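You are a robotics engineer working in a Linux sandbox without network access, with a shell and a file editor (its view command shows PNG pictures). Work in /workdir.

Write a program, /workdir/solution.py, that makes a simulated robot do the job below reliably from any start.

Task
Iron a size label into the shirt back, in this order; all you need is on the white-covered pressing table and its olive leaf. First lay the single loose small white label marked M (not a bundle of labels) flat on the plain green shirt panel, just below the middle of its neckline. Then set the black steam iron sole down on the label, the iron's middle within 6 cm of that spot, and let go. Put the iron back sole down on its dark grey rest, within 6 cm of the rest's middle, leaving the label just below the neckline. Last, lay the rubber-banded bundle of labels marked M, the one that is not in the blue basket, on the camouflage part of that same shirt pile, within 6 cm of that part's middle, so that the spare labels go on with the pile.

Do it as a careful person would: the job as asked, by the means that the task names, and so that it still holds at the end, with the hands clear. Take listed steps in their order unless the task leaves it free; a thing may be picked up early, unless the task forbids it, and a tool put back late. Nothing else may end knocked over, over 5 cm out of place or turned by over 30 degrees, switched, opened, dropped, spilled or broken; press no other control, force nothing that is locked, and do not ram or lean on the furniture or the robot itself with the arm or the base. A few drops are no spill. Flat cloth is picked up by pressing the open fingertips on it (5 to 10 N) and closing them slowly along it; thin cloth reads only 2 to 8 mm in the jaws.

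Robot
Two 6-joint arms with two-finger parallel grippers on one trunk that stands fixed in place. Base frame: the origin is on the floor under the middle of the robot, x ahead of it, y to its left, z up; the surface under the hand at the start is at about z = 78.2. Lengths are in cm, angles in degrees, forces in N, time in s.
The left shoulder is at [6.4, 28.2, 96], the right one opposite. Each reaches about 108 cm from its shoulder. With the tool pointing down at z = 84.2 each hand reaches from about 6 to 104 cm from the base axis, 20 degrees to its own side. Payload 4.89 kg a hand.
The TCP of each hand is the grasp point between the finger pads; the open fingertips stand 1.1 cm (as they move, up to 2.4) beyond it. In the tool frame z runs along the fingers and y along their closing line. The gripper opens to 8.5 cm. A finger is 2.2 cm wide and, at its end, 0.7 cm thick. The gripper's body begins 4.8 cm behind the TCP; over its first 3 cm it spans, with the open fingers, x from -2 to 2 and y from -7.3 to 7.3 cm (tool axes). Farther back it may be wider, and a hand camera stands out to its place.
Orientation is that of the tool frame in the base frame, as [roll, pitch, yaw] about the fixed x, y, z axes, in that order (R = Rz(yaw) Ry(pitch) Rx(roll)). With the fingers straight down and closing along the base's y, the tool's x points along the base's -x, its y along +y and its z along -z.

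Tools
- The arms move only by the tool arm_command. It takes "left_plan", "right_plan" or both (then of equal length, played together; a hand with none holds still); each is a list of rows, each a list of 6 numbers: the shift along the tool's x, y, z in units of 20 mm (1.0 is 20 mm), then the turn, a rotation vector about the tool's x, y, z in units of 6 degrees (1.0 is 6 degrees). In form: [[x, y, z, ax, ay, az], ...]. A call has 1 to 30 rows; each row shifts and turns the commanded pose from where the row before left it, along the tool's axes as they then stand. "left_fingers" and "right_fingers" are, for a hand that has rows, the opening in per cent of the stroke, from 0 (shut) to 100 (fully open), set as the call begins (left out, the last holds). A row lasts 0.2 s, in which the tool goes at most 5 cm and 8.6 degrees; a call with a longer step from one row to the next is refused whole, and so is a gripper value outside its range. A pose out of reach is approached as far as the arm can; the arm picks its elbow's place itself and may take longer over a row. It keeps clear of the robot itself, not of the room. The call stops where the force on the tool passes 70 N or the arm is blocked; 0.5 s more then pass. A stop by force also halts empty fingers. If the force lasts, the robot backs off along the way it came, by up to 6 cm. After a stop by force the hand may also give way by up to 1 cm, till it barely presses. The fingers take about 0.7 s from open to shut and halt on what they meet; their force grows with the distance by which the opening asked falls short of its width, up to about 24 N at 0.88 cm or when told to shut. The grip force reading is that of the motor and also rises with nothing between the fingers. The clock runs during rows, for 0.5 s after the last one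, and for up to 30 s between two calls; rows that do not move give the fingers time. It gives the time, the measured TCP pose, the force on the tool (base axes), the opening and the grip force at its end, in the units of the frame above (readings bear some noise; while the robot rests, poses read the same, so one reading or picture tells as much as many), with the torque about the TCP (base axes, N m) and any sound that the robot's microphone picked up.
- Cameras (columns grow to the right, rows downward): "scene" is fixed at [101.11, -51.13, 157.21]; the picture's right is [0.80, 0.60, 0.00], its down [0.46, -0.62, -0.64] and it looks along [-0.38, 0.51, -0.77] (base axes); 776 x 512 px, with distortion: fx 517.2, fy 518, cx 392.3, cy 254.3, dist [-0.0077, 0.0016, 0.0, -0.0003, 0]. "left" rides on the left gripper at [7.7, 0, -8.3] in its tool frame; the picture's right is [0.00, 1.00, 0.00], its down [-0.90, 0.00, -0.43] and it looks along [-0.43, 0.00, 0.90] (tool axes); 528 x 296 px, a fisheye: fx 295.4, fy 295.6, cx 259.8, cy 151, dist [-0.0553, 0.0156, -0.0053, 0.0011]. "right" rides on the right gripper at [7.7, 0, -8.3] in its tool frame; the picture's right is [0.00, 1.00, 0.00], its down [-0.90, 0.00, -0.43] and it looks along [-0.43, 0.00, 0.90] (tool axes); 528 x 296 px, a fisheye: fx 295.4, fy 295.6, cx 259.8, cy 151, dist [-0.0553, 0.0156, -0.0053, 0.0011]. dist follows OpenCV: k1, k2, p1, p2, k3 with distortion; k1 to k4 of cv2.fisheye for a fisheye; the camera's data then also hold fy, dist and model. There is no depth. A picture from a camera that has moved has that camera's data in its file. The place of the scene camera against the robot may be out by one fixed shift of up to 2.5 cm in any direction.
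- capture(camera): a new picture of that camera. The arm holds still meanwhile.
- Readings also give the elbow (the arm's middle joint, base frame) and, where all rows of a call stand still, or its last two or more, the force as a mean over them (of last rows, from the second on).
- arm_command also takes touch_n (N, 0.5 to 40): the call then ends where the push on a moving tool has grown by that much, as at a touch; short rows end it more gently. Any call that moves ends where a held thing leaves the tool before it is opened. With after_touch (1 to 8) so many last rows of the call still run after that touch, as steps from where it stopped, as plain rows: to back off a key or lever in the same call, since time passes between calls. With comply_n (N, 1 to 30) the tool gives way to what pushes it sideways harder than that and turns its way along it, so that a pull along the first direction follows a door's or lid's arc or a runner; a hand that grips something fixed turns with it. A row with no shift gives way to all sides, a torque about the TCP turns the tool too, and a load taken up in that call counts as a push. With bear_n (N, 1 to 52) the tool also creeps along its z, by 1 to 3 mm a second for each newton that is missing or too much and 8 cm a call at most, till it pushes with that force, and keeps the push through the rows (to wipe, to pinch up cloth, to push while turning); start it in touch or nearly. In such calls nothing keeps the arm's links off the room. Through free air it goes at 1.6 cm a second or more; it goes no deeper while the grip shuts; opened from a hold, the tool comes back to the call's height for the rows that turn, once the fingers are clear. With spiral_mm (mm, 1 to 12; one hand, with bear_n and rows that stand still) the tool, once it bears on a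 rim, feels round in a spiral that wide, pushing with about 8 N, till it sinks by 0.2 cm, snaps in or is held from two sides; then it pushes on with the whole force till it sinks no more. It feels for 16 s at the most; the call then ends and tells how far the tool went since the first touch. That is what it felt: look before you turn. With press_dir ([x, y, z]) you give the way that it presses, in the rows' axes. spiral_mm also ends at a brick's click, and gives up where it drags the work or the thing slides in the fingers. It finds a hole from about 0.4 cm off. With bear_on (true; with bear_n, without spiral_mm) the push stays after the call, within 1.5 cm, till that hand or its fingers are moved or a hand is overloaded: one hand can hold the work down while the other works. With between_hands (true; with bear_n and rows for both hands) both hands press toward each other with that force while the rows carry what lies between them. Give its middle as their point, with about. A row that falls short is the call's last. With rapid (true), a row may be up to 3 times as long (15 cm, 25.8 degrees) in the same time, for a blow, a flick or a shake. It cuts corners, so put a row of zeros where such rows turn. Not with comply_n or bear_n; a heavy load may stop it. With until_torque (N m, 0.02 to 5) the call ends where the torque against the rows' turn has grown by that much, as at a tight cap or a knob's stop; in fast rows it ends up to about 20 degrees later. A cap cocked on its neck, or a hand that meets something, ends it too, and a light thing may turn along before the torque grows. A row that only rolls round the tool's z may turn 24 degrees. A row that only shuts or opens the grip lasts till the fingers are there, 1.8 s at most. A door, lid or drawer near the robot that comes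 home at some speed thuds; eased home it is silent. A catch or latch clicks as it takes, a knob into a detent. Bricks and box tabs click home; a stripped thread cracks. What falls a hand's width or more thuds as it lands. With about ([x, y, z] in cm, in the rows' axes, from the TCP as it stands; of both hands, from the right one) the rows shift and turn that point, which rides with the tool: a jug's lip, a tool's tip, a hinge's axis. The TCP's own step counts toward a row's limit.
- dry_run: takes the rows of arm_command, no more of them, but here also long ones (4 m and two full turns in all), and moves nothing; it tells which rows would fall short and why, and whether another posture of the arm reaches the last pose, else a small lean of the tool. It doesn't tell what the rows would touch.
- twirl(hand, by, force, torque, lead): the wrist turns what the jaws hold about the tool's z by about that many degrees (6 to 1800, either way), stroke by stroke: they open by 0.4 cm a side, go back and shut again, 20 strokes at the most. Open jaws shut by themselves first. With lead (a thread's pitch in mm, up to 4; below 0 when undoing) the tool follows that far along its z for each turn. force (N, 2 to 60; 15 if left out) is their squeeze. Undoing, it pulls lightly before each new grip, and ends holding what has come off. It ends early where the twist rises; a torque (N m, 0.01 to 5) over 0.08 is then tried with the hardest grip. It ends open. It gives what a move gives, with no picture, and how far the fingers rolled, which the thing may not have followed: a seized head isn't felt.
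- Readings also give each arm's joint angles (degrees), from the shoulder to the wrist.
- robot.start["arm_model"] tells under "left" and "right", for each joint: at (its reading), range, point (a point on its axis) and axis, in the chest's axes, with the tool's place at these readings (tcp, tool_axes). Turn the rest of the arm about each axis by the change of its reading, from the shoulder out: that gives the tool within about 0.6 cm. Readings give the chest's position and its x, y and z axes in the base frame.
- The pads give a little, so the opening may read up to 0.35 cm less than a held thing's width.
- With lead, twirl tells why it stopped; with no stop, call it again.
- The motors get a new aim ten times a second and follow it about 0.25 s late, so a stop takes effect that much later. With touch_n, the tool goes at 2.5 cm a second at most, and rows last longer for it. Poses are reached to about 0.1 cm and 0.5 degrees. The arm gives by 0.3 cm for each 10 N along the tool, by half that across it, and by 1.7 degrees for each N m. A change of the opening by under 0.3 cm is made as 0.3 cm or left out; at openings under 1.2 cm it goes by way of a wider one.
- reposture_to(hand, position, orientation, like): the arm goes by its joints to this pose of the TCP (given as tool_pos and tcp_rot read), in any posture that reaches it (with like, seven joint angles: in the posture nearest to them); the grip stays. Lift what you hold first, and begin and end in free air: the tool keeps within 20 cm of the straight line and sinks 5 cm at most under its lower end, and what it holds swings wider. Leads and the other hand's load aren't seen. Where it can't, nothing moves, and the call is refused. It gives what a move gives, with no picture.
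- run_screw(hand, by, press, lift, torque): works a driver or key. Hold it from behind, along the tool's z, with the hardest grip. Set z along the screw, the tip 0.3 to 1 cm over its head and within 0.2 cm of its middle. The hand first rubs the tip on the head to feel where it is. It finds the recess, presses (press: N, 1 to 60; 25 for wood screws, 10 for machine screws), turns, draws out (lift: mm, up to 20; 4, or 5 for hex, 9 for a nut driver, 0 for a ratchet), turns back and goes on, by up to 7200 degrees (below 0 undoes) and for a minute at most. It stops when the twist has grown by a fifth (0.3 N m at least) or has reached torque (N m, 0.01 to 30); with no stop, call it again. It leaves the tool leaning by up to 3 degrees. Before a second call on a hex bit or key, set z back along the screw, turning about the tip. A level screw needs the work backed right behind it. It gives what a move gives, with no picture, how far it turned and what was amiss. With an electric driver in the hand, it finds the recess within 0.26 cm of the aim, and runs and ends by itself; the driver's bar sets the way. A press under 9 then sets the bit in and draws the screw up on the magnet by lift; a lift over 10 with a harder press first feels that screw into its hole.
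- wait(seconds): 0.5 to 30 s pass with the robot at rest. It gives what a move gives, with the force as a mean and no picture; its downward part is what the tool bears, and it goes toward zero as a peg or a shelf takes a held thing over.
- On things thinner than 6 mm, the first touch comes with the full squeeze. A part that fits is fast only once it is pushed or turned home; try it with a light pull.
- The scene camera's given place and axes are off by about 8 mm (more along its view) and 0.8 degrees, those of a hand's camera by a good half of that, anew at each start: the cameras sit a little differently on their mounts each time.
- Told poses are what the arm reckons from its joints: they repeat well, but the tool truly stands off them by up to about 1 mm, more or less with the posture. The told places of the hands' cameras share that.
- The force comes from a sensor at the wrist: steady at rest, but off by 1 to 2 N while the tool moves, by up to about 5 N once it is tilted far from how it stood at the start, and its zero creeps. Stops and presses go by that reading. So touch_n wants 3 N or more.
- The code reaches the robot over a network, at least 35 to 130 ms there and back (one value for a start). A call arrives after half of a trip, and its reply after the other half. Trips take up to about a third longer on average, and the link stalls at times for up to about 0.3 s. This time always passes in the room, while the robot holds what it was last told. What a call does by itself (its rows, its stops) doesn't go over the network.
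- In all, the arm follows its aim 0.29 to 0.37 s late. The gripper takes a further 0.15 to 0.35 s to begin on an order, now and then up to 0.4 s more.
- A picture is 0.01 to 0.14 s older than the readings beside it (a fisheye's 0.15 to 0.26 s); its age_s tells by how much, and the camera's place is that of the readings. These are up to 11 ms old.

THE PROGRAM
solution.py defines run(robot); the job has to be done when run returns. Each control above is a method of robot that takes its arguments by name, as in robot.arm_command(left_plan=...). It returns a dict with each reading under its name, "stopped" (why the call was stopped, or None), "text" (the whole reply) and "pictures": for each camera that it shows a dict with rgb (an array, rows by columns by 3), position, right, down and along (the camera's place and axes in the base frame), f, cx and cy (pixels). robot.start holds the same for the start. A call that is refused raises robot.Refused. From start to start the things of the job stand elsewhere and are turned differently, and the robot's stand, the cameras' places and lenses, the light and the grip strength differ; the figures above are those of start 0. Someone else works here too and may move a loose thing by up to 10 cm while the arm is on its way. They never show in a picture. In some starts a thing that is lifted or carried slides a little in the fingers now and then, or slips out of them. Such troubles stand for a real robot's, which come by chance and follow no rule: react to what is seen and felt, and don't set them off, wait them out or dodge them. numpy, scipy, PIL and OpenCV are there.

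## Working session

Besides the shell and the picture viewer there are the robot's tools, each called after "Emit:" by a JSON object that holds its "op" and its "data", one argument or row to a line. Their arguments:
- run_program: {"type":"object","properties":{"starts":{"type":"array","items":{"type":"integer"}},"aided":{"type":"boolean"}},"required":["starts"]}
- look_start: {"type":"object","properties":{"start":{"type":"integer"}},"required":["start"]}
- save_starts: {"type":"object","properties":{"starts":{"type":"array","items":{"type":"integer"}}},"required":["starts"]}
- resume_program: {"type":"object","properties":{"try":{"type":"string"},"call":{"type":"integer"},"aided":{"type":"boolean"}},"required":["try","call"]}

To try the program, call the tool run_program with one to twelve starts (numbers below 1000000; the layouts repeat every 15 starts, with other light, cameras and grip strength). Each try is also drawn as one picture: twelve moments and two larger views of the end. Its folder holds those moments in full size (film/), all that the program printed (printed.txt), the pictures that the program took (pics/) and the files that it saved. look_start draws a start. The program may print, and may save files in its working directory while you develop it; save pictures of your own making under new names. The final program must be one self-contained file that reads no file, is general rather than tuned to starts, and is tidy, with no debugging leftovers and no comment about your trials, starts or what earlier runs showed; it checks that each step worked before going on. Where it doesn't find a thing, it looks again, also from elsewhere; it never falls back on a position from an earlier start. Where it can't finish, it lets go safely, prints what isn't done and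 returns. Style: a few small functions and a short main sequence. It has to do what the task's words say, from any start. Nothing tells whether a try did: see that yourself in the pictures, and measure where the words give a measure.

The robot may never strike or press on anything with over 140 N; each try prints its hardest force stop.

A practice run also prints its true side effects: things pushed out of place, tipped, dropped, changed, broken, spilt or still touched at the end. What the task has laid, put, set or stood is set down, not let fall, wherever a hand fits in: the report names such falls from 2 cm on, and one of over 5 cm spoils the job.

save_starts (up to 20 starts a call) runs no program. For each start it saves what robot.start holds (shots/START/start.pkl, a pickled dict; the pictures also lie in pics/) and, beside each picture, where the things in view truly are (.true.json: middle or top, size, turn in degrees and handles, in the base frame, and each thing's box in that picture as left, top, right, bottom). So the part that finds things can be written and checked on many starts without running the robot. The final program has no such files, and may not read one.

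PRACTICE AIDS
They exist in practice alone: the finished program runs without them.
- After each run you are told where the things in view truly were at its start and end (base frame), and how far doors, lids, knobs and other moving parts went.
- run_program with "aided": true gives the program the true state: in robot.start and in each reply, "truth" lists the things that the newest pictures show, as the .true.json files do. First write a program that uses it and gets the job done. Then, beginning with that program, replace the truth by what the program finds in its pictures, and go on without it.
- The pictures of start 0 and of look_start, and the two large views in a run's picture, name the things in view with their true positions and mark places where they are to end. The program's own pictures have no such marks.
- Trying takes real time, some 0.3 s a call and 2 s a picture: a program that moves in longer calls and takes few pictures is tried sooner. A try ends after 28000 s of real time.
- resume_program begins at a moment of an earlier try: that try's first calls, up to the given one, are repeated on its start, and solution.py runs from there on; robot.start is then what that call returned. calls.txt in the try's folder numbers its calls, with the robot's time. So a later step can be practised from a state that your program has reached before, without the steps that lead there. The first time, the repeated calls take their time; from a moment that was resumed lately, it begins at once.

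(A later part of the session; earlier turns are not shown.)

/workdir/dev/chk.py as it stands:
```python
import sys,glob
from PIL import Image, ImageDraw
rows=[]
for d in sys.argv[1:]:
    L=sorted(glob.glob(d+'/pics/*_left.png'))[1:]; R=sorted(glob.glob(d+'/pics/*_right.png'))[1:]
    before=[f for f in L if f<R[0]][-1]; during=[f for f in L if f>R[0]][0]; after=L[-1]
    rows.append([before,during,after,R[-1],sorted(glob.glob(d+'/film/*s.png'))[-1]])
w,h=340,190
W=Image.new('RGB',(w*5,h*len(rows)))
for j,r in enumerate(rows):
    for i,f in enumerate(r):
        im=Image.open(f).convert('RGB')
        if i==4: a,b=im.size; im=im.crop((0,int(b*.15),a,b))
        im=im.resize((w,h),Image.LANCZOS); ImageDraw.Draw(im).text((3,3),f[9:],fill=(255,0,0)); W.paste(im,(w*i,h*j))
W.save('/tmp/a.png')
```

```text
truly, at the start (base frame, cm): size label middle [38.0, 10.0, 78.0], its own corners [[35.0, 11.2, 78.0], [38.9, 6.9, 78.0], [41.0, 8.8, 78.0], [37.1, 13.1, 78.0]], 100% lying open; panel neck area top [80.0, 21.3, 78.0], turned -90.0 degrees; steam iron middle [81.2, -21.0, 86.3], turned 17.0 degrees; pressing table top [96.0, 35.0, 78.0], turned -90.0 degrees; iron rest middle [81.6, -20.6, 78.6], turned -82.0 degrees; rubber-banded label bundle middle [25.8, -1.6, 78.8], turned -105.0 degrees; iron heat dial middle [78.7, -17.6, 87.1], turned to 180.0 degrees (shut 0.0, open 240.0); shirt back panel middle [59.0, 20.9, 78.3], its own corners [[49.4, 49.8, 78.3], [50.0, -7.5, 78.2], [53.8, -5.6, 78.4], [61.1, 37.0, 78.5]], 57% lying open; steam button middle [83.5, -14.6, 91.8], slid to -0.0 (shut 0.0, open 0.4); shirt back panel middle [67.3, 21.8, 78.2], its own corners [[48.4, 49.3, 78.2], [49.9, -6.2, 78.2], [84.6, -3.8, 78.2], [77.6, 41.3, 78.3]], 100% lying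 open; shirt back panel middle [67.7, 22.7, 78.0], its own corners [[47.9, 51.2, 78.0], [50.4, -7.3, 78.0], [85.4, -3.6, 78.0], [82.6, 51.3, 78.0]], 100% lying open; shirt back panel middle [67.9, 21.1, 78.1], its own corners [[49.2, 50.6, 78.1], [50.1, -9.2, 78.0], [85.5, -6.1, 78.0], [83.1, 49.2, 78.1]], 100% lying open; uncut label strip middle [56.6, -40.8, 75.0], its own corners [[26.5, -33.5, 75.0], [25.7, -39.3, 75.0], [86.7, -48.1, 75.0], [87.5, -42.3, 75.0]], 100% lying open; loose paper leaf middle [82.6, -19.8, 78.0], its own corners [[67.4, -10.1, 78.0], [68.6, -31.1, 78.0], [97.8, -29.5, 78.0], [96.6, -8.5, 78.0]], 100% lying open; loose paper leaf middle [82.6, -20.3, 78.0], its own corners [[67.3, -11.4, 78.1], [68.8, -31.4, 78.0], [97.9, -29.2, 78.0], [96.4, -9.3, 78.0]], 100% lying open; loose paper leaf middle [82.6, -20.9, 78.1], its own corners [[67.6, -12.2, 78.1], [68.4, -30.9, 78.0], [97.6, -29.7, 78.1], [96.8, -10.9, 78.1]], 100% lying open
truly, at the end (base frame, cm): size label middle [80.3, 22.7, 78.3], its own corners [[78.8, 25.6, 78.3], [78.9, 19.8, 78.3], [81.7, 19.9, 78.3], [81.6, 25.7, 78.3]], 100% lying open; panel neck area top [80.0, 21.3, 78.0], turned -90.0 degrees; steam iron middle [80.5, -21.8, 86.3], turned 8.0 degrees; pressing table top [96.0, 35.0, 78.0], turned -90.0 degrees; iron rest middle [81.9, -20.9, 78.6], turned -83.0 degrees; rubber-banded label bundle middle [59.8, 18.7, 79.2], turned -105.0 degrees; looped cloth scrap middle [61.0, 63.7, 78.5]; bundle ticket middle [61.6, 66.9, 78.0], its own corners [[58.1, 68.5, 78.0], [59.1, 64.0, 78.0], [65.1, 65.4, 78.0], [64.1, 69.9, 78.0]], 100% lying open; iron cord middle [45.1, -72.2, 77.4]; uncut label strip middle [57.5, -38.5, 75.0], its own corners [[26.7, -34.9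, 75.0], [26.6, -40.7, 75.0], [88.2, -42.1, 75.0], [88.3, -36.4, 75.0]], 100% lying open; iron plug middle [48.0, -92.7, 97.0], turned 180.0 degrees; iron mains switch middle [59.0, -92.3, 96.9], turned to 14.0 degrees (shut -14.0, open 14.0)
truly, parts that move: iron heat dial turns from 0 (shut) to 240 (open) degrees: 180 at the start, 180 to 180 on the way, 180 at the end; steam button slides from 0 (shut) to 4 (open) mm: -0 at the start, -0 to -0 on the way, -0 at the end; binder clip handle turns from 0 (shut) to 36 (open) degrees: -0 at the start, -0 to -0 on the way, -0 at the end; lighter trigger slides from 0 (shut) to 5 (open) mm: -0 at the start, -0 to -0 on the way, -0 at the end; iron mains switch turns from -14 (shut) to 14 (open) degrees: 14 at the start, 14 to 14 on the way, 14 at the end

start 123457: the program ran to its end; ended at 221 s after 139 calls; force stops 0; side effects: none; picture: runs/024_start123457/film.png
truly, at the start (base frame, cm): size label middle [38.0, 10.0, 78.0], its own corners [[35.0, 11.2, 78.0], [38.9, 6.9, 78.0], [41.0, 8.8, 78.0], [37.1, 13.1, 78.0]], 100% lying open; panel neck area top [80.0, 21.3, 78.0], turned -90.0 degrees; steam iron middle [81.2, -21.0, 86.3], turned 17.0 degrees; pressing table top [96.0, 35.0, 78.0], turned -90.0 degrees; iron rest middle [81.6, -20.6, 78.6], turned -82.0 degrees; rubber-banded label bundle middle [45.1, -15.4, 78.8], turned -177.0 degrees; shirt back panel middle [59.0, 20.9, 78.3], its own corners [[49.4, 49.8, 78.3], [50.0, -7.5, 78.2], [53.8, -5.6, 78.4], [61.1, 37.0, 78.5]], 57% lying open; iron heat dial middle [78.7, -17.6, 87.1], turned to 180.0 degrees (shut 0.0, open 240.0); shirt back panel middle [67.3, 21.8, 78.2], its own corners [[48.4, 49.3,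 78.2], [49.9, -6.2, 78.2], [84.6, -3.8, 78.2], [77.6, 41.3, 78.3]], 100% lying open; shirt back panel middle [67.7, 22.7, 78.0], its own corners [[47.9, 51.2, 78.0], [50.4, -7.3, 78.0], [85.4, -3.6, 78.0], [82.6, 51.3, 78.0]], 100% lying open; shirt back panel middle [67.9, 21.1, 78.1], its own corners [[49.2, 50.6, 78.1], [50.1, -9.2, 78.0], [85.5, -6.1, 78.0], [83.1, 49.2, 78.1]], 100% lying open; steam button middle [83.5, -14.6, 91.8], slid to -0.0 (shut 0.0, open 0.4); uncut label strip middle [56.6, -40.8, 75.0], its own corners [[26.5, -33.5, 75.0], [25.7, -39.3, 75.0], [86.7, -48.1, 75.0], [87.5, -42.3, 75.0]], 100% lying open; loose paper leaf middle [82.6, -21.5, 78.1], its own corners [[67.4, -13.7, 78.1], [68.6, -31.3, 78.1], [97.7, -29.3, 78.1], [96.6, -11.8, 78.2]], 100% lying open; loose paper leaf middle [82.6, -20.9, 78.1], its own corners [[67.6, -12.2, 78.1], [68.4, -30.9, 78.0], [97.6, -29.7, 78.1], [96.8, -10.9, 78.1]], 100% lying open; loose paper leaf middle [82.6, -20.3, 78.0], its own corners [[67.3, -11.4, 78.1], [68.8, -31.4, 78.0], [97.9, -29.2, 78.0], [96.4, -9.3, 78.0]], 100% lying open
truly, at the end (base frame, cm): size label middle [80.7, 22.8, 78.4], its own corners [[79.3, 25.6, 78.4], [79.5, 19.9, 78.3], [82.2, 20.0, 78.3], [82.0, 25.7, 78.3]], 100% lying open; panel neck area top [80.0, 21.3, 78.0], turned -90.0 degrees; steam iron middle [80.2, -22.3, 86.3], turned 8.0 degrees; pressing table top [96.0, 35.0, 78.0], turned -90.0 degrees; iron rest middle [81.6, -20.7, 78.6], turned -82.0 degrees; rubber-banded label bundle middle [60.3, 18.6, 79.2], turned -177.0 degrees; looped cloth scrap middle [61.0, 63.7, 78.5]; iron cord middle [47.2, -70.2, 77.3]; bundle ticket middle [61.6, 66.9, 78.0], its own corners [[58.1, 68.5, 78.0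], [59.1, 64.0, 78.0], [65.1, 65.4, 78.0], [64.1, 69.9, 78.0]], 100% lying open; uncut label strip middle [54.6, -41.3, 75.0], its own corners [[24.6, -33.9, 75.0], [23.7, -39.7, 75.0], [84.6, -48.8, 75.0], [85.5, -43.0, 75.0]], 100% lying open; iron plug middle [48.0, -92.7, 97.0], turned 180.0 degrees; iron mains switch middle [59.0, -92.3, 96.9], turned to 14.0 degrees (shut -14.0, open 14.0); water hose middle [82.8, -69.3, 87.9]
truly, parts that move: iron heat dial turns from 0 (shut) to 240 (open) degrees: 180 at the start, 180 to 180 on the way, 180 at the end; steam button slides from 0 (shut) to 4 (open) mm: -0 at the start, -0 to -0 on the way, -0 at the end; binder clip handle turns from 0 (shut) to 36 (open) degrees: -0 at the start, -0 to -0 on the way, -0 at the end; lighter trigger slides from 0 (shut) to 5 (open) mm: -0 at the start, -0 to -0 on the way, -0 at the end; split ring turns from -85 (shut) to 85 (open) degrees: -20.4 at the start, -20.4 to -20.4 on the way, -20.4 at the end; iron mains switch turns from -14 (shut) to 14 (open) degrees: 14 at the start, 14 to 14 on the way, 14 at the end

start 654326: the program ran to its end; ended at 241 s after 164 calls; force stops 0; side effects: none; picture: runs/024_start654326/film.png
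truly, at the start (base frame, cm): size label middle [38.0, 10.0, 78.0], its own corners [[35.0, 11.2, 78.0], [38.9, 6.9, 78.0], [41.0, 8.8, 78.0], [37.1, 13.1, 78.0]], 100% lying open; panel neck area top [80.0, 21.3, 78.0], turned -90.0 degrees; steam iron middle [81.2, -21.0, 86.3], turned 17.0 degrees; pressing table top [96.0, 35.0, 78.0], turned -90.0 degrees; iron rest middle [81.6, -20.6, 78.6], turned -82.0 degrees; rubber-banded label bundle middle [27.1, -22.0, 78.8], turned 118.0 degrees; iron heat dial middle [78.7, -17.6, 87.1], turned to 180.0 degrees (shut 0.0, open 240.0); shirt back panel middle [59.0, 20.9, 78.3], its own corners [[49.4, 49.8, 78.3], [50.0, -7.5, 78.2], [53.8, -5.6, 78.4], [61.1, 37.0, 78.5]], 57% lying open; shirt back panel middle [67.7, 22.7, 78.0], its own corners [[47.9, 51.2, 78.0], [50.4, -7.3, 78.0], [85.4, -3.6, 78.0], [82.6, 51.3, 78.0]], 100% lying open; shirt back panel middle [67.3, 21.8, 78.2], its own corners [[48.4, 49.3, 78.2], [49.9, -6.2, 78.2], [84.6, -3.8, 78.2], [77.6, 41.3, 78.3]], 100% lying open; shirt back panel middle [67.9, 21.1, 78.1], its own corners [[49.2, 50.6, 78.1], [50.1, -9.2, 78.0], [85.5, -6.1, 78.0], [83.1, 49.2, 78.1]], 100% lying open; steam button middle [83.5, -14.6, 91.8], slid to -0.0 (shut 0.0, open 0.4); uncut label strip middle [56.6, -40.8, 75.0], its own corners [[26.5, -33.5, 75.0], [25.7, -39.3, 75.0], [86.7, -48.1, 75.0], [87.5, -42.3, 75.0]], 100% lying open; loose paper leaf middle [82.6, -21.5, 78.1], its own corners [[67.4, -13.7, 78.1], [68.6, -31.3, 78.1], [97.7, -29.3, 78.1], [96.6, -11.8, 78.2]], 100% lying open; loose paper leaf middle [82.6, -20.9, 78.1], its own corners [[67.6, -12.2, 78.1], [68.4, -30.9, 78.0], [97.6, -29.7, 78.1], [96.8, -10.9, 78.1]], 100% lying open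; loose paper leaf middle [82.6, -20.3, 78.0], its own corners [[67.3, -11.4, 78.1], [68.8, -31.4, 78.0], [97.9, -29.2, 78.0], [96.4, -9.3, 78.0]], 100% lying open
truly, at the end (base frame, cm): size label middle [80.3, 21.9, 78.4], its own corners [[78.9, 24.8, 78.3], [78.8, 19.1, 78.3], [81.6, 19.1, 78.3], [81.7, 24.8, 78.3]], 99% lying open; panel neck area top [80.0, 21.3, 78.0], turned -90.0 degrees; steam iron middle [80.8, -21.1, 86.3], turned 10.0 degrees; pressing table top [96.0, 35.0, 78.0], turned -90.0 degrees; iron rest middle [82.0, -20.3, 78.6], turned -82.0 degrees; rubber-banded label bundle middle [59.8, 18.2, 79.2], turned 116.0 degrees; looped cloth scrap middle [61.0, 63.7, 78.5]; bundle ticket middle [61.6, 66.9, 78.0], its own corners [[58.1, 68.5, 78.0], [59.1, 64.0, 78.0], [65.1, 65.4, 78.0], [64.1, 69.9, 78.0]], 100% lying open; iron cord middle [45.2, -72.1, 77.4]; uncut label strip middle [57.1, -38.7, 75.0], its own corners [[26.4, -34.7, 75.0], [26.2, -40.5, 75.0], [87.8, -42.7, 75.0], [88.0, -36.9, 75.0]], 100% lying open; iron plug middle [48.0, -92.7, 97.0], turned 180.0 degrees; iron mains switch middle [59.0, -92.3, 96.9], turned to 14.0 degrees (shut -14.0, open 14.0)
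truly, parts that move: iron heat dial turns from 0 (shut) to 240 (open) degrees: 180 at the start, 180 to 180 on the way, 180 at the end; steam button slides from 0 (shut) to 4 (open) mm: -0 at the start, -0 to -0 on the way, -0 at the end; iron mains switch turns from -14 (shut) to 14 (open) degrees: 14 at the start, 14 to 14 on the way, 14 at the end
```

```bash
cd /workdir && cat runs/024_*/printed.txt; for d in runs/024_*; do echo $d $(ls $d/pics/*.png | sed 's/.*\///;s/.png//;s/_left/L/;s/_right/R/' | tail -n +4 | tr '\n' ' '); done; python3 - <<'E'
import glob
from PIL import Image, ImageDraw
w,h=212,119
rows=[]
for s in (4801,38119,56786,654326):
    fs=sorted(glob.glob(f'runs/024_start{s}/pics/*.png'))[3:]
    rows+= [(s,f) for f in fs]+[None]*(24-len(fs))
W=Image.new('RGB',(w*8,h*12))
for k,r in enumerate(rows):
    if r:
        im=Image.open(r[1]).convert('RGB').resize((w,h),Image.LANCZOS); ImageDraw.Draw(im).text((2,2),f"{r[0]} {r[1].split('/')[-1][:5]}",fill=(255,0,0)); W.paste(im,(w*(k%8),h*(k//8)))
W.save('/tmp/a.png')
E
```

```text
runs/024_start123457 005L 008L 013L 030L 051L 061R 091L 099R 126R 133R 138L 141L 147R 152R 167R
runs/024_start17342 005L 008L 013L 030L 051L 061R 069R 099L 108R 135R 142R 147L 150L 156R 160R 175R
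runs/024_start23903 004L 008L 012L 030L 051L 061R 069R 097L 105R 132R 139R 144L 147L 153R 158R 173R
runs/024_start38119 005L 008L 013L 030L 051L 062R 069R 103L 111R 144R 151R 156L 159L 165R 170R 184R
runs/024_start45270 005L 008L 013L 030L 051L 061R 068R 099L 107R 137R 144R 149L 152L 158R 162R 177R
runs/024_start4801 005L 008L 013L 030L 051L 061R 069R 098L 106R 134R 141R 146L 149L 155R 160R 166R 169R 184R
runs/024_start56786 005L 008L 013L 030L 050L 061R 090L 098R 115R 124L 155R 163R 167L 170L 176R 180R 195R
runs/024_start654326 004L 008L 013L 029L 050L 060R 080R 088R 117L 125R 152R 159R 164L 167L 173R 177R 192R
runs/024_start67014 005L 008L 013L 030L 050L 061R 068R 096L 104R 134R 141R 146L 149L 155R 160R 174R
runs/024_start78433 005L 008L 013L 030L 051L 062R 091L 099R 129R 136R 141L 145L 150R 155R 170R
runs/024_start89557 005L 008L 013L 030L 051L 061R 089L 097R 127R 134R 139L 143L 148R 153R 168R
runs/024_start90145 005L 008L 013L 030L 051L 061R 091L 099R 129R 136R 141L 144L 150R 155R 170R
```

View /tmp/a.png

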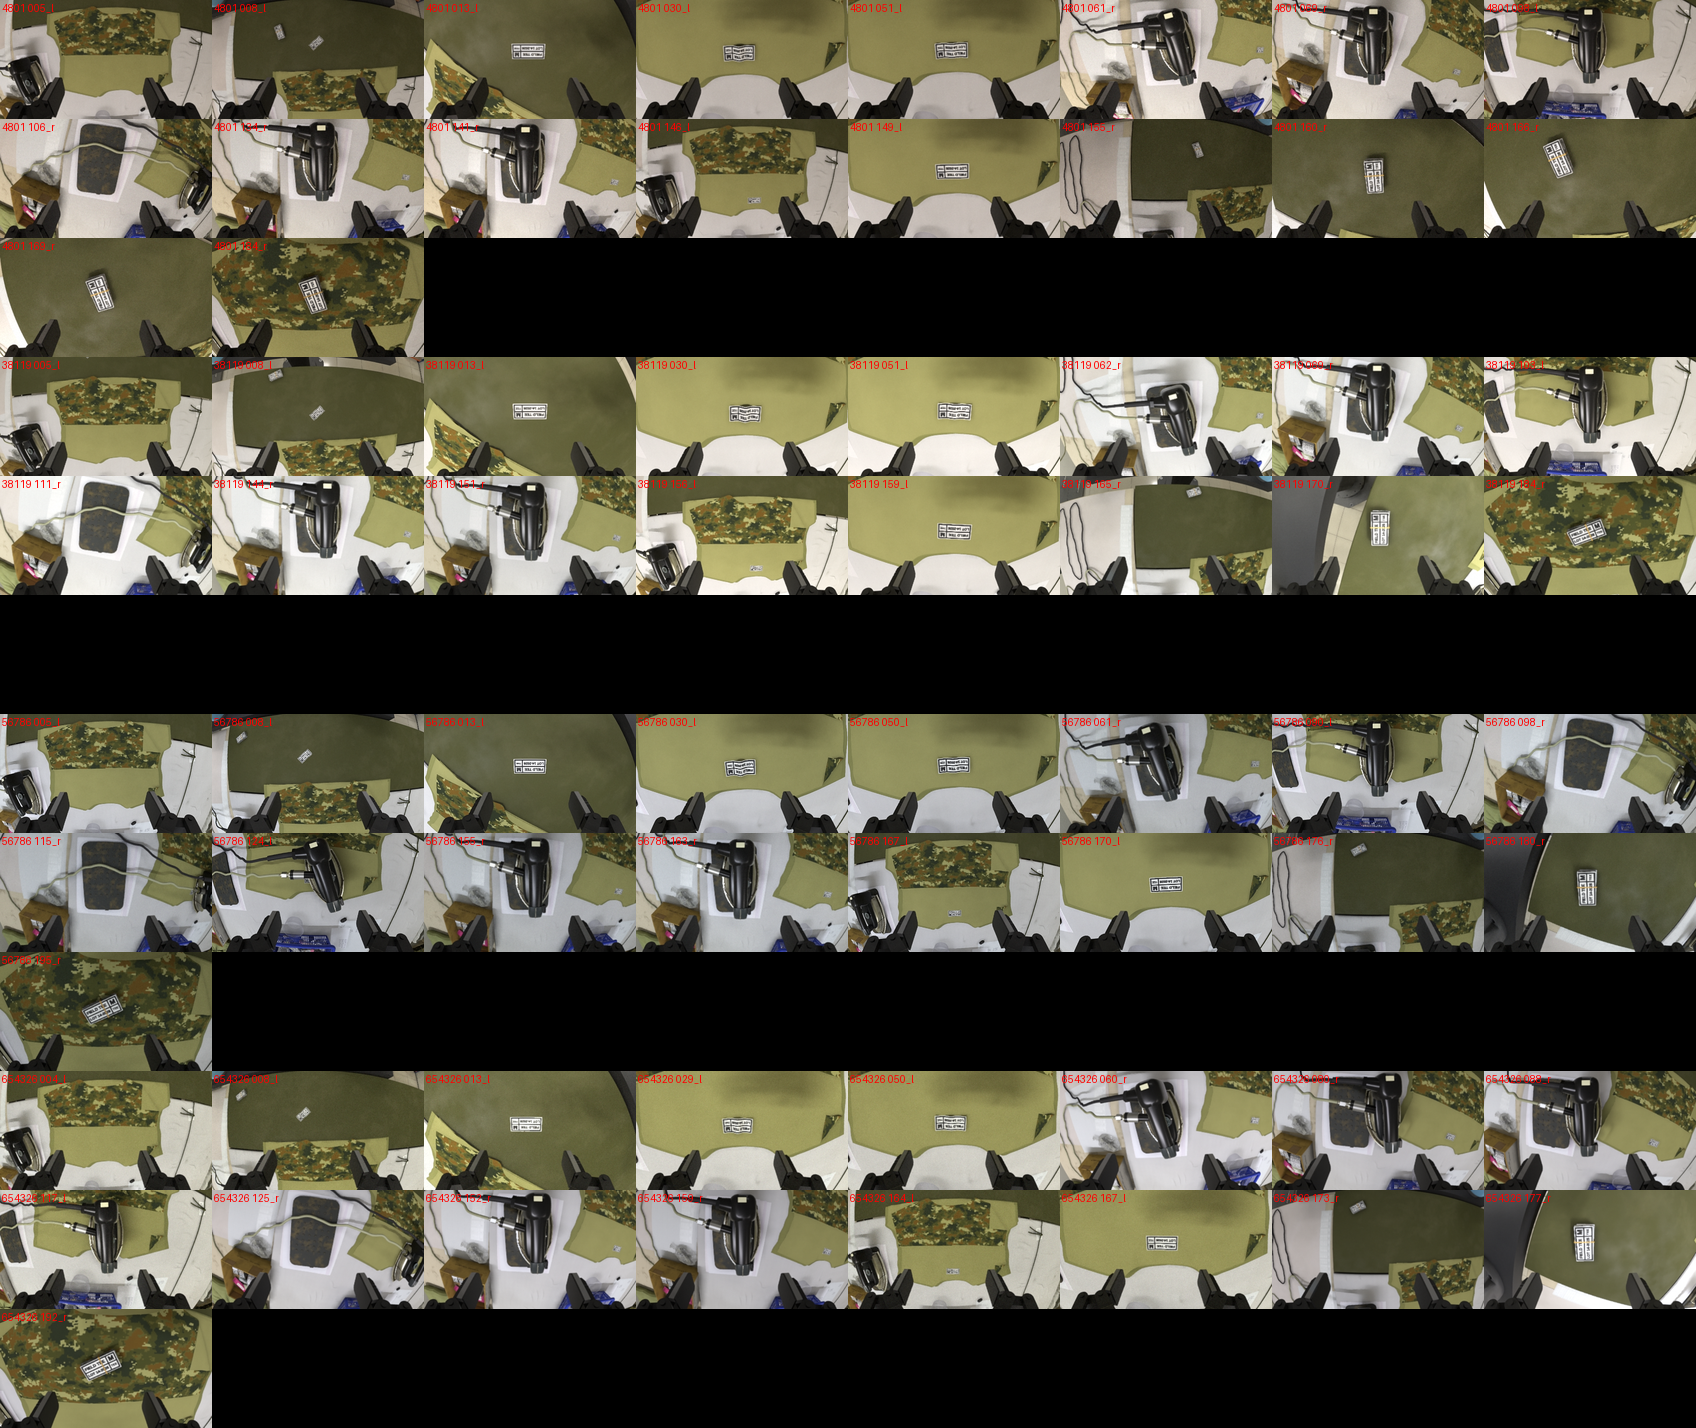

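```bash
cd /workdir && cp solution.py dev/final.py && sed -n 158,167p runs/024_start4801/calls.txt | tr '\n' '|'; echo; sed -n 98,112p runs/024_start56786/calls.txt | tr '\n' '|'; echo; sed -n 60,78p runs/024_start654326/calls.txt | tr '\n' '|'; echo
python3 - <<'E'
import json,numpy as np,sys
from PIL import Image
for s,ns in ((4801,('160_right','166_right','169_right')),(654326,('080_right','088_right')),(56786,('090_left','124_left'))):
    for n in ns:
        j=json.load(open(f'runs/024_start{s}/pics/{n}.json')); print(s,n,np.round(j['position'],1))
E
cat > solution.py <<'E'
def run(robot):
    r = robot.start
    print(r.get('stopped'), [(k, r[k]) for k in r if k.startswith('right_') and 'joint' not in k and 'elbow' not in k])
E
```

```text
98 152.6 s arm_command|99 153.7 s arm_command|100 153.8 s capture|101 156.6 s arm_command|102 156.7 s dry_run|103 156.8 s dry_run|104 162.3 s arm_command|105 164.2 s arm_command|106 168.5 s arm_command|107 170.7 s arm_command|108 172.8 s arm_command|109 176.1 s arm_command|110 180.5 s arm_command|111 183.3 s arm_command|112 186.0 s arm_command|
60 91.5 s dry_run|61 91.6 s dry_run|62 91.7 s dry_run|63 93.9 s arm_command|64 95.0 s arm_command|65 95.1 s capture|66 95.5 s dry_run|67 95.6 s dry_run|68 95.7 s dry_run|69 95.8 s dry_run|70 96.7 s arm_command|71 97.8 s arm_command|72 97.9 s capture|73 98.2 s dry_run|74 100.1 s arm_command|75 101.2 s arm_command|76 105.5 s arm_command|77 107.8 s arm_command|78 109.7 s arm_command|
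4801 160_right [25.3 -3.2 97.5]
4801 166_right [25.1 -0.6 97.4]
4801 169_right [22.3 -4.7 97.4]
654326 080_right [ 68.2 -15.1 117.4]
654326 088_right [ 66.5 -12.1 117.4]
56786 090_left [ 66.9  22.7 117. ]
56786 124_left [ 66.8  22.5 117.2]
```

```bash
cd /workdir && for s in 4801 56786 654326; do echo $s $(wc -l < runs/024_start$s/calls.txt) $(grep capture runs/024_start$s/calls.txt | awk '{print $1}' | tr '\n' ' '); done; sed -n '/^1[6-9][0-9] /p' runs/024_start4801/calls.txt | tr '\n' '|' | cut -c1-900; tail -3 runs/024_start4801/calls.txt
```

```text
4801 155 4 7 11 24 40 49 56 78 85 108 115 119 122 127 131 137 140 153
56786 165 4 7 11 24 40 49 71 78 92 100 127 134 138 141 146 150 163
654326 164 4 7 11 24 40 49 65 72 96 103 126 133 137 140 145 149 162
153 229.3 s capture
154 230.9 s arm_command
155 235.7 s arm_command
```

```bash
cd /workdir && sed -n 131,137p runs/024_start4801/calls.txt | tr '\n' '|'; echo; sed -n 78,92p runs/024_start56786/calls.txt | tr '\n' '|'; echo; sed -n 49,65p runs/024_start654326/calls.txt | tr '\n' '|'
```

```text
131 197.3 s capture|132 198.6 s arm_command|133 200.5 s arm_command|134 201.9 s arm_command|135 203.3 s arm_command|136 204.5 s arm_command|137 204.6 s capture|
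78 125.5 s capture|79 125.8 s dry_run|80 128.4 s arm_command|81 129.5 s arm_command|82 134.0 s arm_command|83 136.3 s arm_command|84 138.3 s arm_command|85 141.0 s arm_command|86 142.3 s arm_command|87 142.3 s dry_run|88 142.4 s dry_run|89 142.5 s dry_run|90 145.2 s arm_command|91 146.3 s arm_command|92 146.3 s capture|
49 71.5 s capture|50 72.4 s dry_run|51 74.5 s arm_command|52 75.6 s arm_command|53 80.0 s arm_command|54 82.3 s arm_command|55 84.8 s arm_command|56 86.4 s arm_command|57 89.8 s arm_command|58 91.3 s arm_command|59 91.4 s dry_run|60 91.5 s dry_run|61 91.6 s dry_run|62 91.7 s dry_run|63 93.9 s arm_command|64 95.0 s arm_command|65 95.1 s capture|
```

Emit:
{"op": "resume_program", "data": {
  "try": "024_start4801",
  "call": 133
}}

```text
start 4801: the program ran to its end; ended at 201 s after 0 calls; force stops 0; side effects: cup bundle is still touched; picture: runs/025_start4801/film.png
truly, at the start (base frame, cm): size label middle [38.0, 15.0, 78.0], its own corners [[35.0, 16.2, 78.0], [38.9, 11.9, 78.0], [41.0, 13.8, 78.0], [37.1, 18.1, 78.0]], 100% lying open; panel neck area top [80.0, 26.3, 78.0], turned -90.0 degrees; steam iron middle [81.2, -16.0, 86.3], turned 17.0 degrees; pressing table top [96.0, 40.0, 78.0], turned -90.0 degrees; iron rest middle [81.6, -15.6, 78.6], turned -82.0 degrees; rubber-banded label bundle middle [33.2, -0.5, 78.8], turned -158.0 degrees; shirt back panel middle [59.0, 25.9, 78.3], its own corners [[49.4, 54.8, 78.3], [50.0, -2.5, 78.2], [53.8, -0.6, 78.4], [61.1, 42.0, 78.5]], 57% lying open; iron heat dial middle [78.7, -12.6, 87.1], turned to 180.0 degrees (shut 0.0, open 240.0); shirt back panel middle [67.3, 26.8, 78.2], its own corners [[48.4, 54.3, 78.2], [49.9, -1.2, 78.2], [84.6, 1.2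, 78.2], [77.6, 46.3, 78.3]], 100% lying open; shirt back panel middle [67.9, 26.1, 78.1], its own corners [[49.2, 55.6, 78.1], [50.1, -4.2, 78.0], [85.5, -1.1, 78.0], [83.1, 54.2, 78.1]], 100% lying open; shirt back panel middle [67.7, 27.7, 78.0], its own corners [[47.9, 56.2, 78.0], [50.4, -2.3, 78.0], [85.4, 1.4, 78.0], [82.6, 56.3, 78.0]], 100% lying open; steam button middle [83.5, -9.6, 91.8], slid to -0.0 (shut 0.0, open 0.4); uncut label strip middle [56.6, -35.8, 75.0], its own corners [[26.5, -28.5, 75.0], [25.7, -34.3, 75.0], [86.7, -43.1, 75.0], [87.5, -37.3, 75.0]], 100% lying open; loose paper leaf middle [82.6, -16.5, 78.1], its own corners [[67.4, -8.7, 78.1], [68.6, -26.3, 78.1], [97.7, -24.3, 78.1], [96.6, -6.8, 78.2]], 100% lying open; loose paper leaf middle [82.6, -15.9, 78.1], its own corners [[67.6, -7.2, 78.1], [68.4, -25.9, 78.0], [97.6, -24.7, 78.1], [96.8, -5.9, 78.1]], 100% lying open; loose paper leaf middle [82.6, -15.3, 78.0], its own corners [[67.3, -6.4, 78.1], [68.8, -26.4, 78.0], [97.9, -24.2, 78.0], [96.4, -4.3, 78.0]], 100% lying open
truly, at the end (base frame, cm): size label middle [80.5, 27.3, 78.3], its own corners [[79.0, 30.1, 78.3], [79.2, 24.4, 78.3], [82.0, 24.5, 78.3], [81.8, 30.2, 78.3]], 100% lying open; panel neck area top [80.0, 26.3, 78.0], turned -90.0 degrees; steam iron middle [80.2, -17.4, 86.3], turned 9.0 degrees; pressing table top [96.0, 40.0, 78.0], turned -90.0 degrees; iron rest middle [81.6, -15.7, 78.6], turned -82.0 degrees; rubber-banded label bundle middle [30.3, -4.9, 78.8], turned -161.0 degrees; shirt back panel middle [59.0, 25.9, 78.3], its own corners [[49.4, 54.8, 78.3], [50.0, -2.5, 78.2], [53.8, -0.6, 78.4], [61.1, 42.0, 78.5]], 57% lying open; looped cloth scrap middle [61.0, 68.7, 78.5];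 bundle ticket middle [61.6, 71.9, 78.0], its own corners [[58.1, 73.5, 78.0], [59.1, 69.0, 78.0], [65.1, 70.4, 78.0], [64.1, 74.9, 78.0]], 100% lying open; uncut label strip middle [57.2, -34.0, 75.0], its own corners [[26.6, -29.6, 75.0], [26.3, -35.4, 75.0], [87.8, -38.4, 75.0], [88.1, -32.6, 75.0]], 100% lying open; shirt back panel middle [67.9, 26.1, 78.1], its own corners [[49.2, 55.6, 78.1], [50.1, -4.2, 78.0], [85.5, -1.1, 78.0], [83.1, 54.2, 78.1]], 100% lying open; shirt back panel middle [67.3, 26.8, 78.2], its own corners [[48.4, 54.3, 78.2], [49.9, -1.2, 78.2], [84.7, 1.2, 78.2], [77.6, 46.3, 78.3]], 100% lying open; shirt back panel middle [67.7, 27.7, 78.0], its own corners [[47.9, 56.2, 78.0], [50.4, -2.3, 78.0], [85.4, 1.4, 78.0], [82.6, 56.3, 78.0]], 100% lying open
truly, parts that move: iron heat dial turns from 0 (shut) to 240 (open) degrees: 180 at the start, 180 to 180 on the way, 180 at the end; steam button slides from 0 (shut) to 4 (open) mm: -0 at the start, -0 to -0 on the way, -0 at the end
stopped in row 7 (right hand): the force on the tool changed by as much as was asked; the commanded pose now lies on the row's line, as far along as the tool got [('right_tool_pos', [32.87, -0.66, 81.58]), ('right_tcp_rot', [179.8, 0.0, -157.9]), ('right_force', [-0.5, 0.7, 1.0]), ('right_ft_torque', [-0.1, -0.09, -0.01]), ('right_grip_width', 5.53), ('right_finger_force', 0.1)]
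```

Emit:
{"op": "resume_program", "data": {
  "try": "024_start56786",
  "call": 84
}}

```text
start 56786: the program ran to its end; ended at 138 s after 0 calls; force stops 0; side effects: iron is still touched; picture: runs/026_start56786/film.png
truly, at the start (base frame, cm): size label middle [38.0, 10.0, 78.0], its own corners [[35.0, 11.2, 78.0], [38.9, 6.9, 78.0], [41.0, 8.8, 78.0], [37.1, 13.1, 78.0]], 100% lying open; panel neck area top [80.0, 21.3, 78.0], turned -90.0 degrees; steam iron middle [81.2, -21.0, 86.3], turned 17.0 degrees; pressing table top [96.0, 35.0, 78.0], turned -90.0 degrees; iron rest middle [81.6, -20.6, 78.6], turned -82.0 degrees; rubber-banded label bundle middle [27.1, -22.0, 78.8], turned 118.0 degrees; iron heat dial middle [78.7, -17.6, 87.1], turned to 180.0 degrees (shut 0.0, open 240.0); uncut label strip middle [56.6, -40.8, 75.0], its own corners [[26.5, -33.5, 75.0], [25.7, -39.3, 75.0], [86.7, -48.1, 75.0], [87.5, -42.3, 75.0]], 100% lying open; steam button middle [83.5, -14.6, 91.8], slid to -0.0 (shut 0.0, open 0.4); shirt back panel middle [67.7, 22.7, 78.0], its own corners [[47.9, 51.2, 78.0], [50.4, -7.3, 78.0], [85.4, -3.6, 78.0], [82.6, 51.3, 78.0]], 100% lying open; shirt back panel middle [67.3, 21.8, 78.2], its own corners [[48.4, 49.3, 78.2], [49.9, -6.2, 78.2], [84.6, -3.8, 78.2], [77.6, 41.3, 78.3]], 100% lying open; shirt back panel middle [59.0, 20.9, 78.3], its own corners [[49.4, 49.8, 78.3], [50.0, -7.5, 78.2], [53.8, -5.6, 78.4], [61.1, 37.0, 78.5]], 57% lying open; shirt back panel middle [67.9, 21.1, 78.1], its own corners [[49.2, 50.6, 78.1], [50.1, -9.2, 78.0], [85.5, -6.1, 78.0], [83.1, 49.2, 78.1]], 100% lying open; loose paper leaf middle [82.6, -21.5, 78.1], its own corners [[67.4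, -13.7, 78.1], [68.6, -31.3, 78.1], [97.7, -29.3, 78.1], [96.6, -11.8, 78.2]], 100% lying open; loose paper leaf middle [82.6, -20.9, 78.1], its own corners [[67.6, -12.2, 78.1], [68.4, -30.9, 78.0], [97.6, -29.7, 78.1], [96.8, -10.9, 78.1]], 100% lying open; loose paper leaf middle [82.6, -20.3, 78.0], its own corners [[67.3, -11.4, 78.1], [68.8, -31.4, 78.0], [97.9, -29.2, 78.0], [96.4, -9.3, 78.0]], 100% lying open
truly, at the end (base frame, cm): size label middle [80.3, 22.0, 78.2], its own corners [[78.8, 24.8, 78.2], [79.0, 19.0, 78.2], [81.8, 19.2, 78.3], [81.6, 24.9, 78.2]], 100% lying open; panel neck area top [80.0, 21.3, 78.0], turned -90.0 degrees; steam iron middle [79.8, 23.4, 85.3], turned 22.0 degrees; pressing table top [96.0, 35.0, 78.0], turned -90.0 degrees; iron rest middle [81.6, -20.7, 78.6], turned -82.0 degrees; rubber-banded label bundle middle [27.1, -22.0, 78.8], turned 118.0 degrees; iron heat dial middle [76.9, 26.6, 86.2], turned to 180.0 degrees (shut 0.0, open 240.0); steam button middle [81.5, 30.0, 90.8], slid to -0.0 (shut 0.0, open 0.4); shirt back panel middle [67.9, 21.1, 78.1], its own corners [[49.2, 50.6, 78.1], [50.1, -9.2, 78.0], [85.5, -6.1, 78.0], [83.1, 49.2, 78.1]], 100% lying open; shirt back panel middle [67.7, 22.7, 78.0], its own corners [[47.9, 51.2, 78.0], [50.4, -7.3, 78.0], [85.4, -3.6, 78.0], [82.6, 51.3, 78.0]], 100% lying open; shirt back panel middle [67.3, 21.8, 78.2], its own corners [[48.4, 49.3, 78.2], [49.9, -6.2, 78.2], [84.7, -3.8, 78.2], [77.6, 41.3, 78.3]], 100% lying open; shirt back panel middle [59.0, 20.9, 78.3], its own corners [[49.4, 49.8, 78.3], [50.0, -7.5, 78.2], [53.8, -5.6, 78.4], [61.1, 37.0, 78.5]], 57% lying open; label cup middle [100.5, 15.0, 80.4], turned -90.0 degrees; eraser middle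 [97.5, 36.2, 78.6], turned -52.0 degrees; looped cloth scrap middle [61.0, 63.7, 78.5]; binder clip handle middle [109.3, 22.0, 79.7], turned to -0.0 degrees (shut 0.0, open 36.0)
truly, parts that move: iron heat dial turns from 0 (shut) to 240 (open) degrees: 180 at the start, 180 to 180 on the way, 180 at the end; steam button slides from 0 (shut) to 4 (open) mm: -0 at the start, -0 to -0 on the way, -0 at the end; binder clip handle turns from 0 (shut) to 36 (open) degrees: -0 at the start, -0 to -0 on the way, -0 at the end; lighter trigger slides from 0 (shut) to 5 (open) mm: -0 at the start, -0 to -0 on the way, -0 at the end
stopped in row 7 (right hand): the held thing left the tool; the commanded pose is now the measured one [('right_tool_pos', [76.09, 23.11, 94.26]), ('right_tcp_rot', [134.7, 0.1, -176.3]), ('right_force', [-0.7, 0.9, 2.1]), ('right_ft_torque', [-0.09, 0.01, 0.06]), ('right_grip_width', 0.0), ('right_finger_force', 28.7)]
```

Emit:
{"op": "resume_program", "data": {
  "try": "024_start654326",
  "call": 56
}}

```text
start 654326: the program ran to its end; ended at 86 s after 0 calls; force stops 0; side effects: none; picture: runs/027_start654326/film.png
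truly, at the start (base frame, cm): size label middle [38.0, 10.0, 78.0], its own corners [[35.0, 11.2, 78.0], [38.9, 6.9, 78.0], [41.0, 8.8, 78.0], [37.1, 13.1, 78.0]], 100% lying open; panel neck area top [80.0, 21.3, 78.0], turned -90.0 degrees; steam iron middle [81.2, -21.0, 86.3], turned 17.0 degrees; pressing table top [96.0, 35.0, 78.0], turned -90.0 degrees; iron rest middle [81.6, -20.6, 78.6], turned -82.0 degrees; rubber-banded label bundle middle [27.1, -22.0, 78.8], turned 118.0 degrees; iron heat dial middle [78.7, -17.6, 87.1], turned to 180.0 degrees (shut 0.0, open 240.0); shirt back panel middle [59.0, 20.9, 78.3], its own corners [[49.4, 49.8, 78.3], [50.0, -7.5, 78.2], [53.8, -5.6, 78.4], [61.1, 37.0, 78.5]], 57% lying open; shirt back panel middle [67.7, 22.7, 78.0], its own corners [[47.9, 51.2, 78.0], [50.4, -7.3, 78.0], [85.4, -3.6, 78.0], [82.6, 51.3, 78.0]], 100% lying open; shirt back panel middle [67.3, 21.8, 78.2], its own corners [[48.4, 49.3, 78.2], [49.9, -6.2, 78.2], [84.6, -3.8, 78.2], [77.6, 41.3, 78.3]], 100% lying open; shirt back panel middle [67.9, 21.1, 78.1], its own corners [[49.2, 50.6, 78.1], [50.1, -9.2, 78.0], [85.5, -6.1, 78.0], [83.1, 49.2, 78.1]], 100% lying open; steam button middle [83.5, -14.6, 91.8], slid to -0.0 (shut 0.0, open 0.4); uncut label strip middle [56.6, -40.8, 75.0], its own corners [[26.5, -33.5, 75.0], [25.7, -39.3, 75.0], [86.7, -48.1, 75.0], [87.5, -42.3, 75.0]], 100% lying open; loose paper leaf middle [82.6, -21.5, 78.1], its own corners [[67.4, -13.7, 78.1], [68.6, -31.3, 78.1], [97.7, -29.3, 78.1], [96.6, -11.8, 78.2]], 100% lying open; loose paper leaf middle [82.6, -20.9, 78.1], its own corners [[67.6, -12.2, 78.1], [68.4, -30.9, 78.0], [97.6, -29.7, 78.1], [96.8, -10.9, 78.1]], 100% lying open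; loose paper leaf middle [82.6, -20.3, 78.0], its own corners [[67.3, -11.4, 78.1], [68.8, -31.4, 78.0], [97.9, -29.2, 78.0], [96.4, -9.3, 78.0]], 100% lying open
truly, at the end (base frame, cm): size label middle [80.3, 22.0, 78.5], its own corners [[78.9, 24.7, 78.8], [78.8, 19.2, 78.6], [81.6, 19.2, 78.7], [81.7, 24.7, 78.7]], 100% lying open; panel neck area top [80.0, 21.3, 78.0], turned -90.0 degrees; steam iron middle [79.8, -11.7, 86.1], turned 19.0 degrees; pressing table top [96.0, 35.0, 78.0], turned -90.0 degrees; iron rest middle [81.9, -20.3, 78.6], turned -81.0 degrees; rubber-banded label bundle middle [27.1, -22.0, 78.8], turned 118.0 degrees; iron heat dial middle [77.1, -8.3, 86.6], turned to 180.0 degrees (shut 0.0, open 240.0); steam button middle [81.7, -4.7, 91.0], slid to -0.0 (shut 0.0, open 0.4); loose paper leaf middle [82.8, -20.0, 78.0], its own corners [[67.5, -10.4, 78.0], [68.8, -31.4, 78.0], [98.0, -29.6, 78.0], [96.7, -8.6, 78.0]], 100% lying open; loose paper leaf middle [82.9, -20.6, 78.0], its own corners [[67.4, -11.9, 78.0], [69.2, -31.8, 78.0], [98.3, -29.2, 78.0], [96.5, -9.3, 78.0]], 100% lying open; loose paper leaf middle [82.9, -21.2, 78.1], its own corners [[67.7, -12.8, 78.0], [68.9, -31.5, 78.1], [98.1, -29.6, 78.1], [96.8, -10.9, 78.1]], 100% lying open; loose paper leaf middle [83.0, -21.3, 78.1], its own corners [[67.4, -14.4, 78.2], [69.5, -31.8, 78.1], [98.5, -28.3, 78.1], [96.4, -10.8, 78.1]], 100% lying open; looped cloth scrap middle [61.0, 63.7, 78.5]; bundle ticket middle [61.6, 66.9, 78.0], its own corners [[58.1, 68.5, 78.0], [59.1, 64.0, 78.0], [65.1, 65.4, 78.0], [64.1, 69.9, 78.0]], 100% lying open; knotted offcut bag middle [92.3, -41.8, 76.3]; shirt back panel middle [67.9, 21.1, 78.1], its own corners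 [[49.2, 50.6, 78.1], [50.1, -9.2, 78.0], [85.2, -6.0, 78.0], [83.1, 49.2, 78.1]], 100% lying open
truly, parts that move: iron heat dial turns from 0 (shut) to 240 (open) degrees: 180 at the start, 180 to 180 on the way, 180 at the end; steam button slides from 0 (shut) to 4 (open) mm: -0 at the start, -0 to -0 on the way, -0 at the end
stopped in row 5 (right hand): the held thing left the tool; the commanded pose is now the measured one [('right_tool_pos', [77.32, -12.67, 94.17]), ('right_tcp_rot', [135.2, 0.1, -165.2]), ('right_force', [-4.0, 0.6, 3.7]), ('right_ft_torque', [-0.47, -0.47, -0.29]), ('right_grip_width', 0.0), ('right_finger_force', 14.5)]
```

```bash
cd /workdir && cp dev/final.py solution.py && cmp solution.py runs/024_start654326/solution.py && cmp solution.py runs/022_start210/solution.py && cmp solution.py dev/main.py && echo "identical to the tested file"; python3 -c "import solution; print(solution.run)"; grep -nE "open\(|pickle|truth|_log|print\(|start[0-9]" solution.py; wc -l solution.py
python3 dev/chk.py runs/024_start{17342,23903,45270,67014,78433,89557,90145,123457} && python3 -c "
from PIL import Image
i=Image.open('/tmp/a.png'); i.resize((1360,1216),Image.LANCZOS).save('/tmp/a1.png')"
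```

```text
identical to the tested file
<function run at 0x7fc83406b560>
664:        print(f"Not done: {undone} ({problem})")
666 solution.py
```

View /tmp/a1.png

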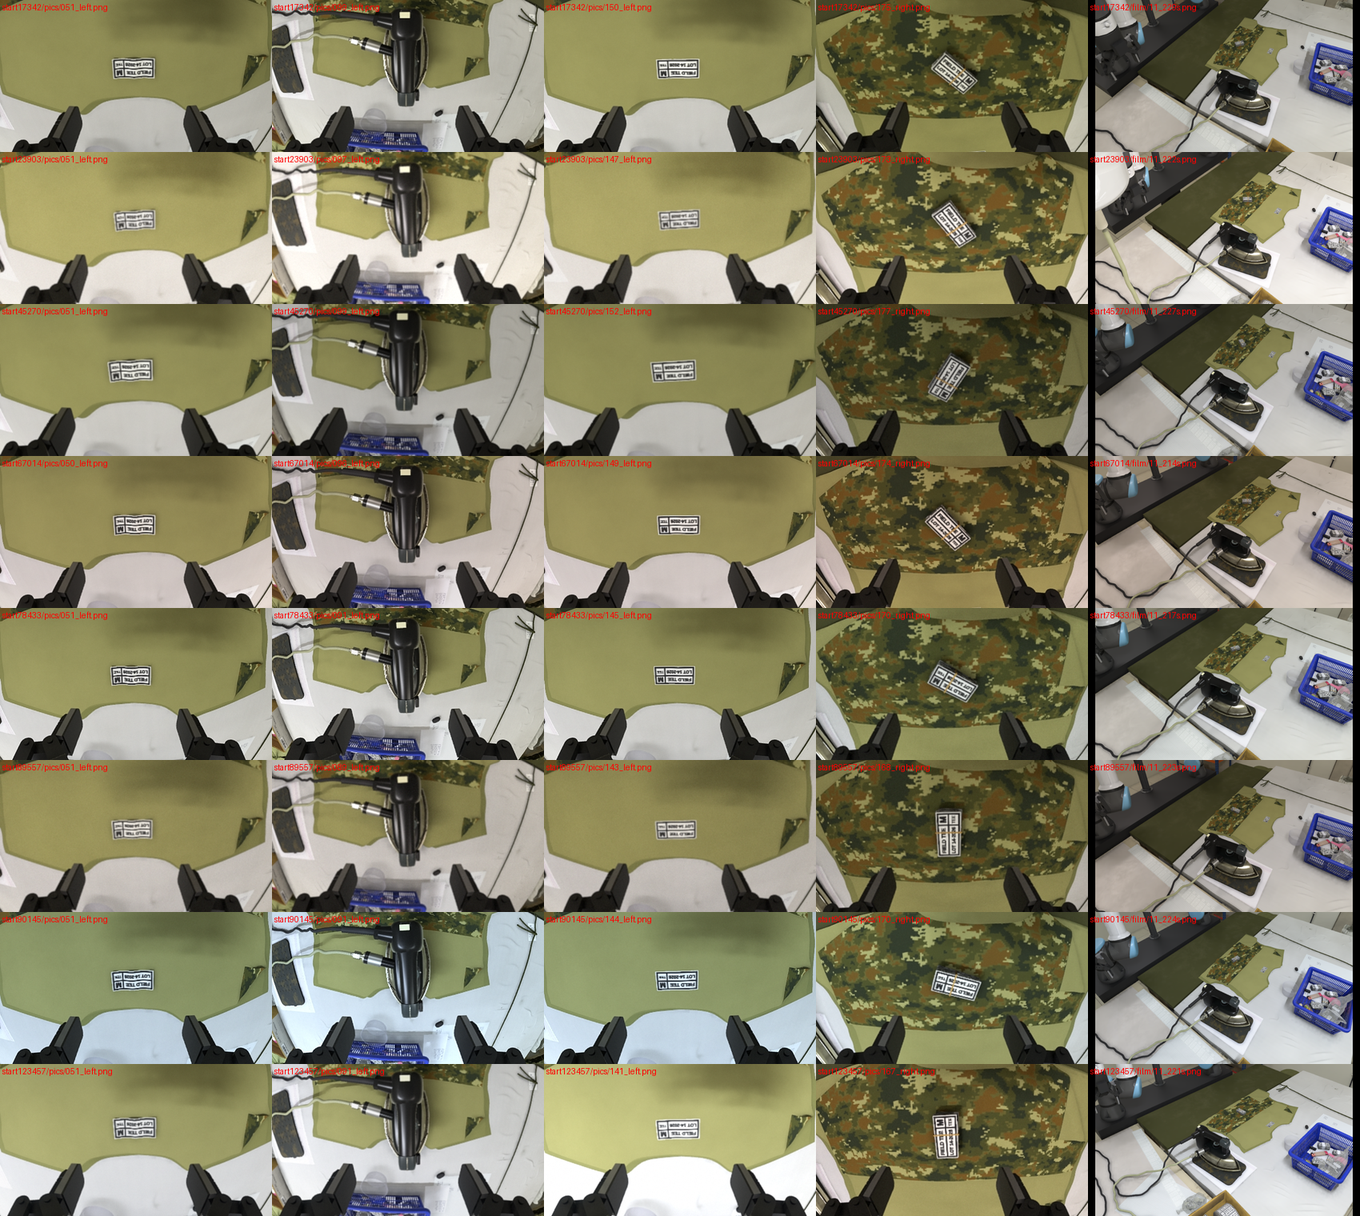

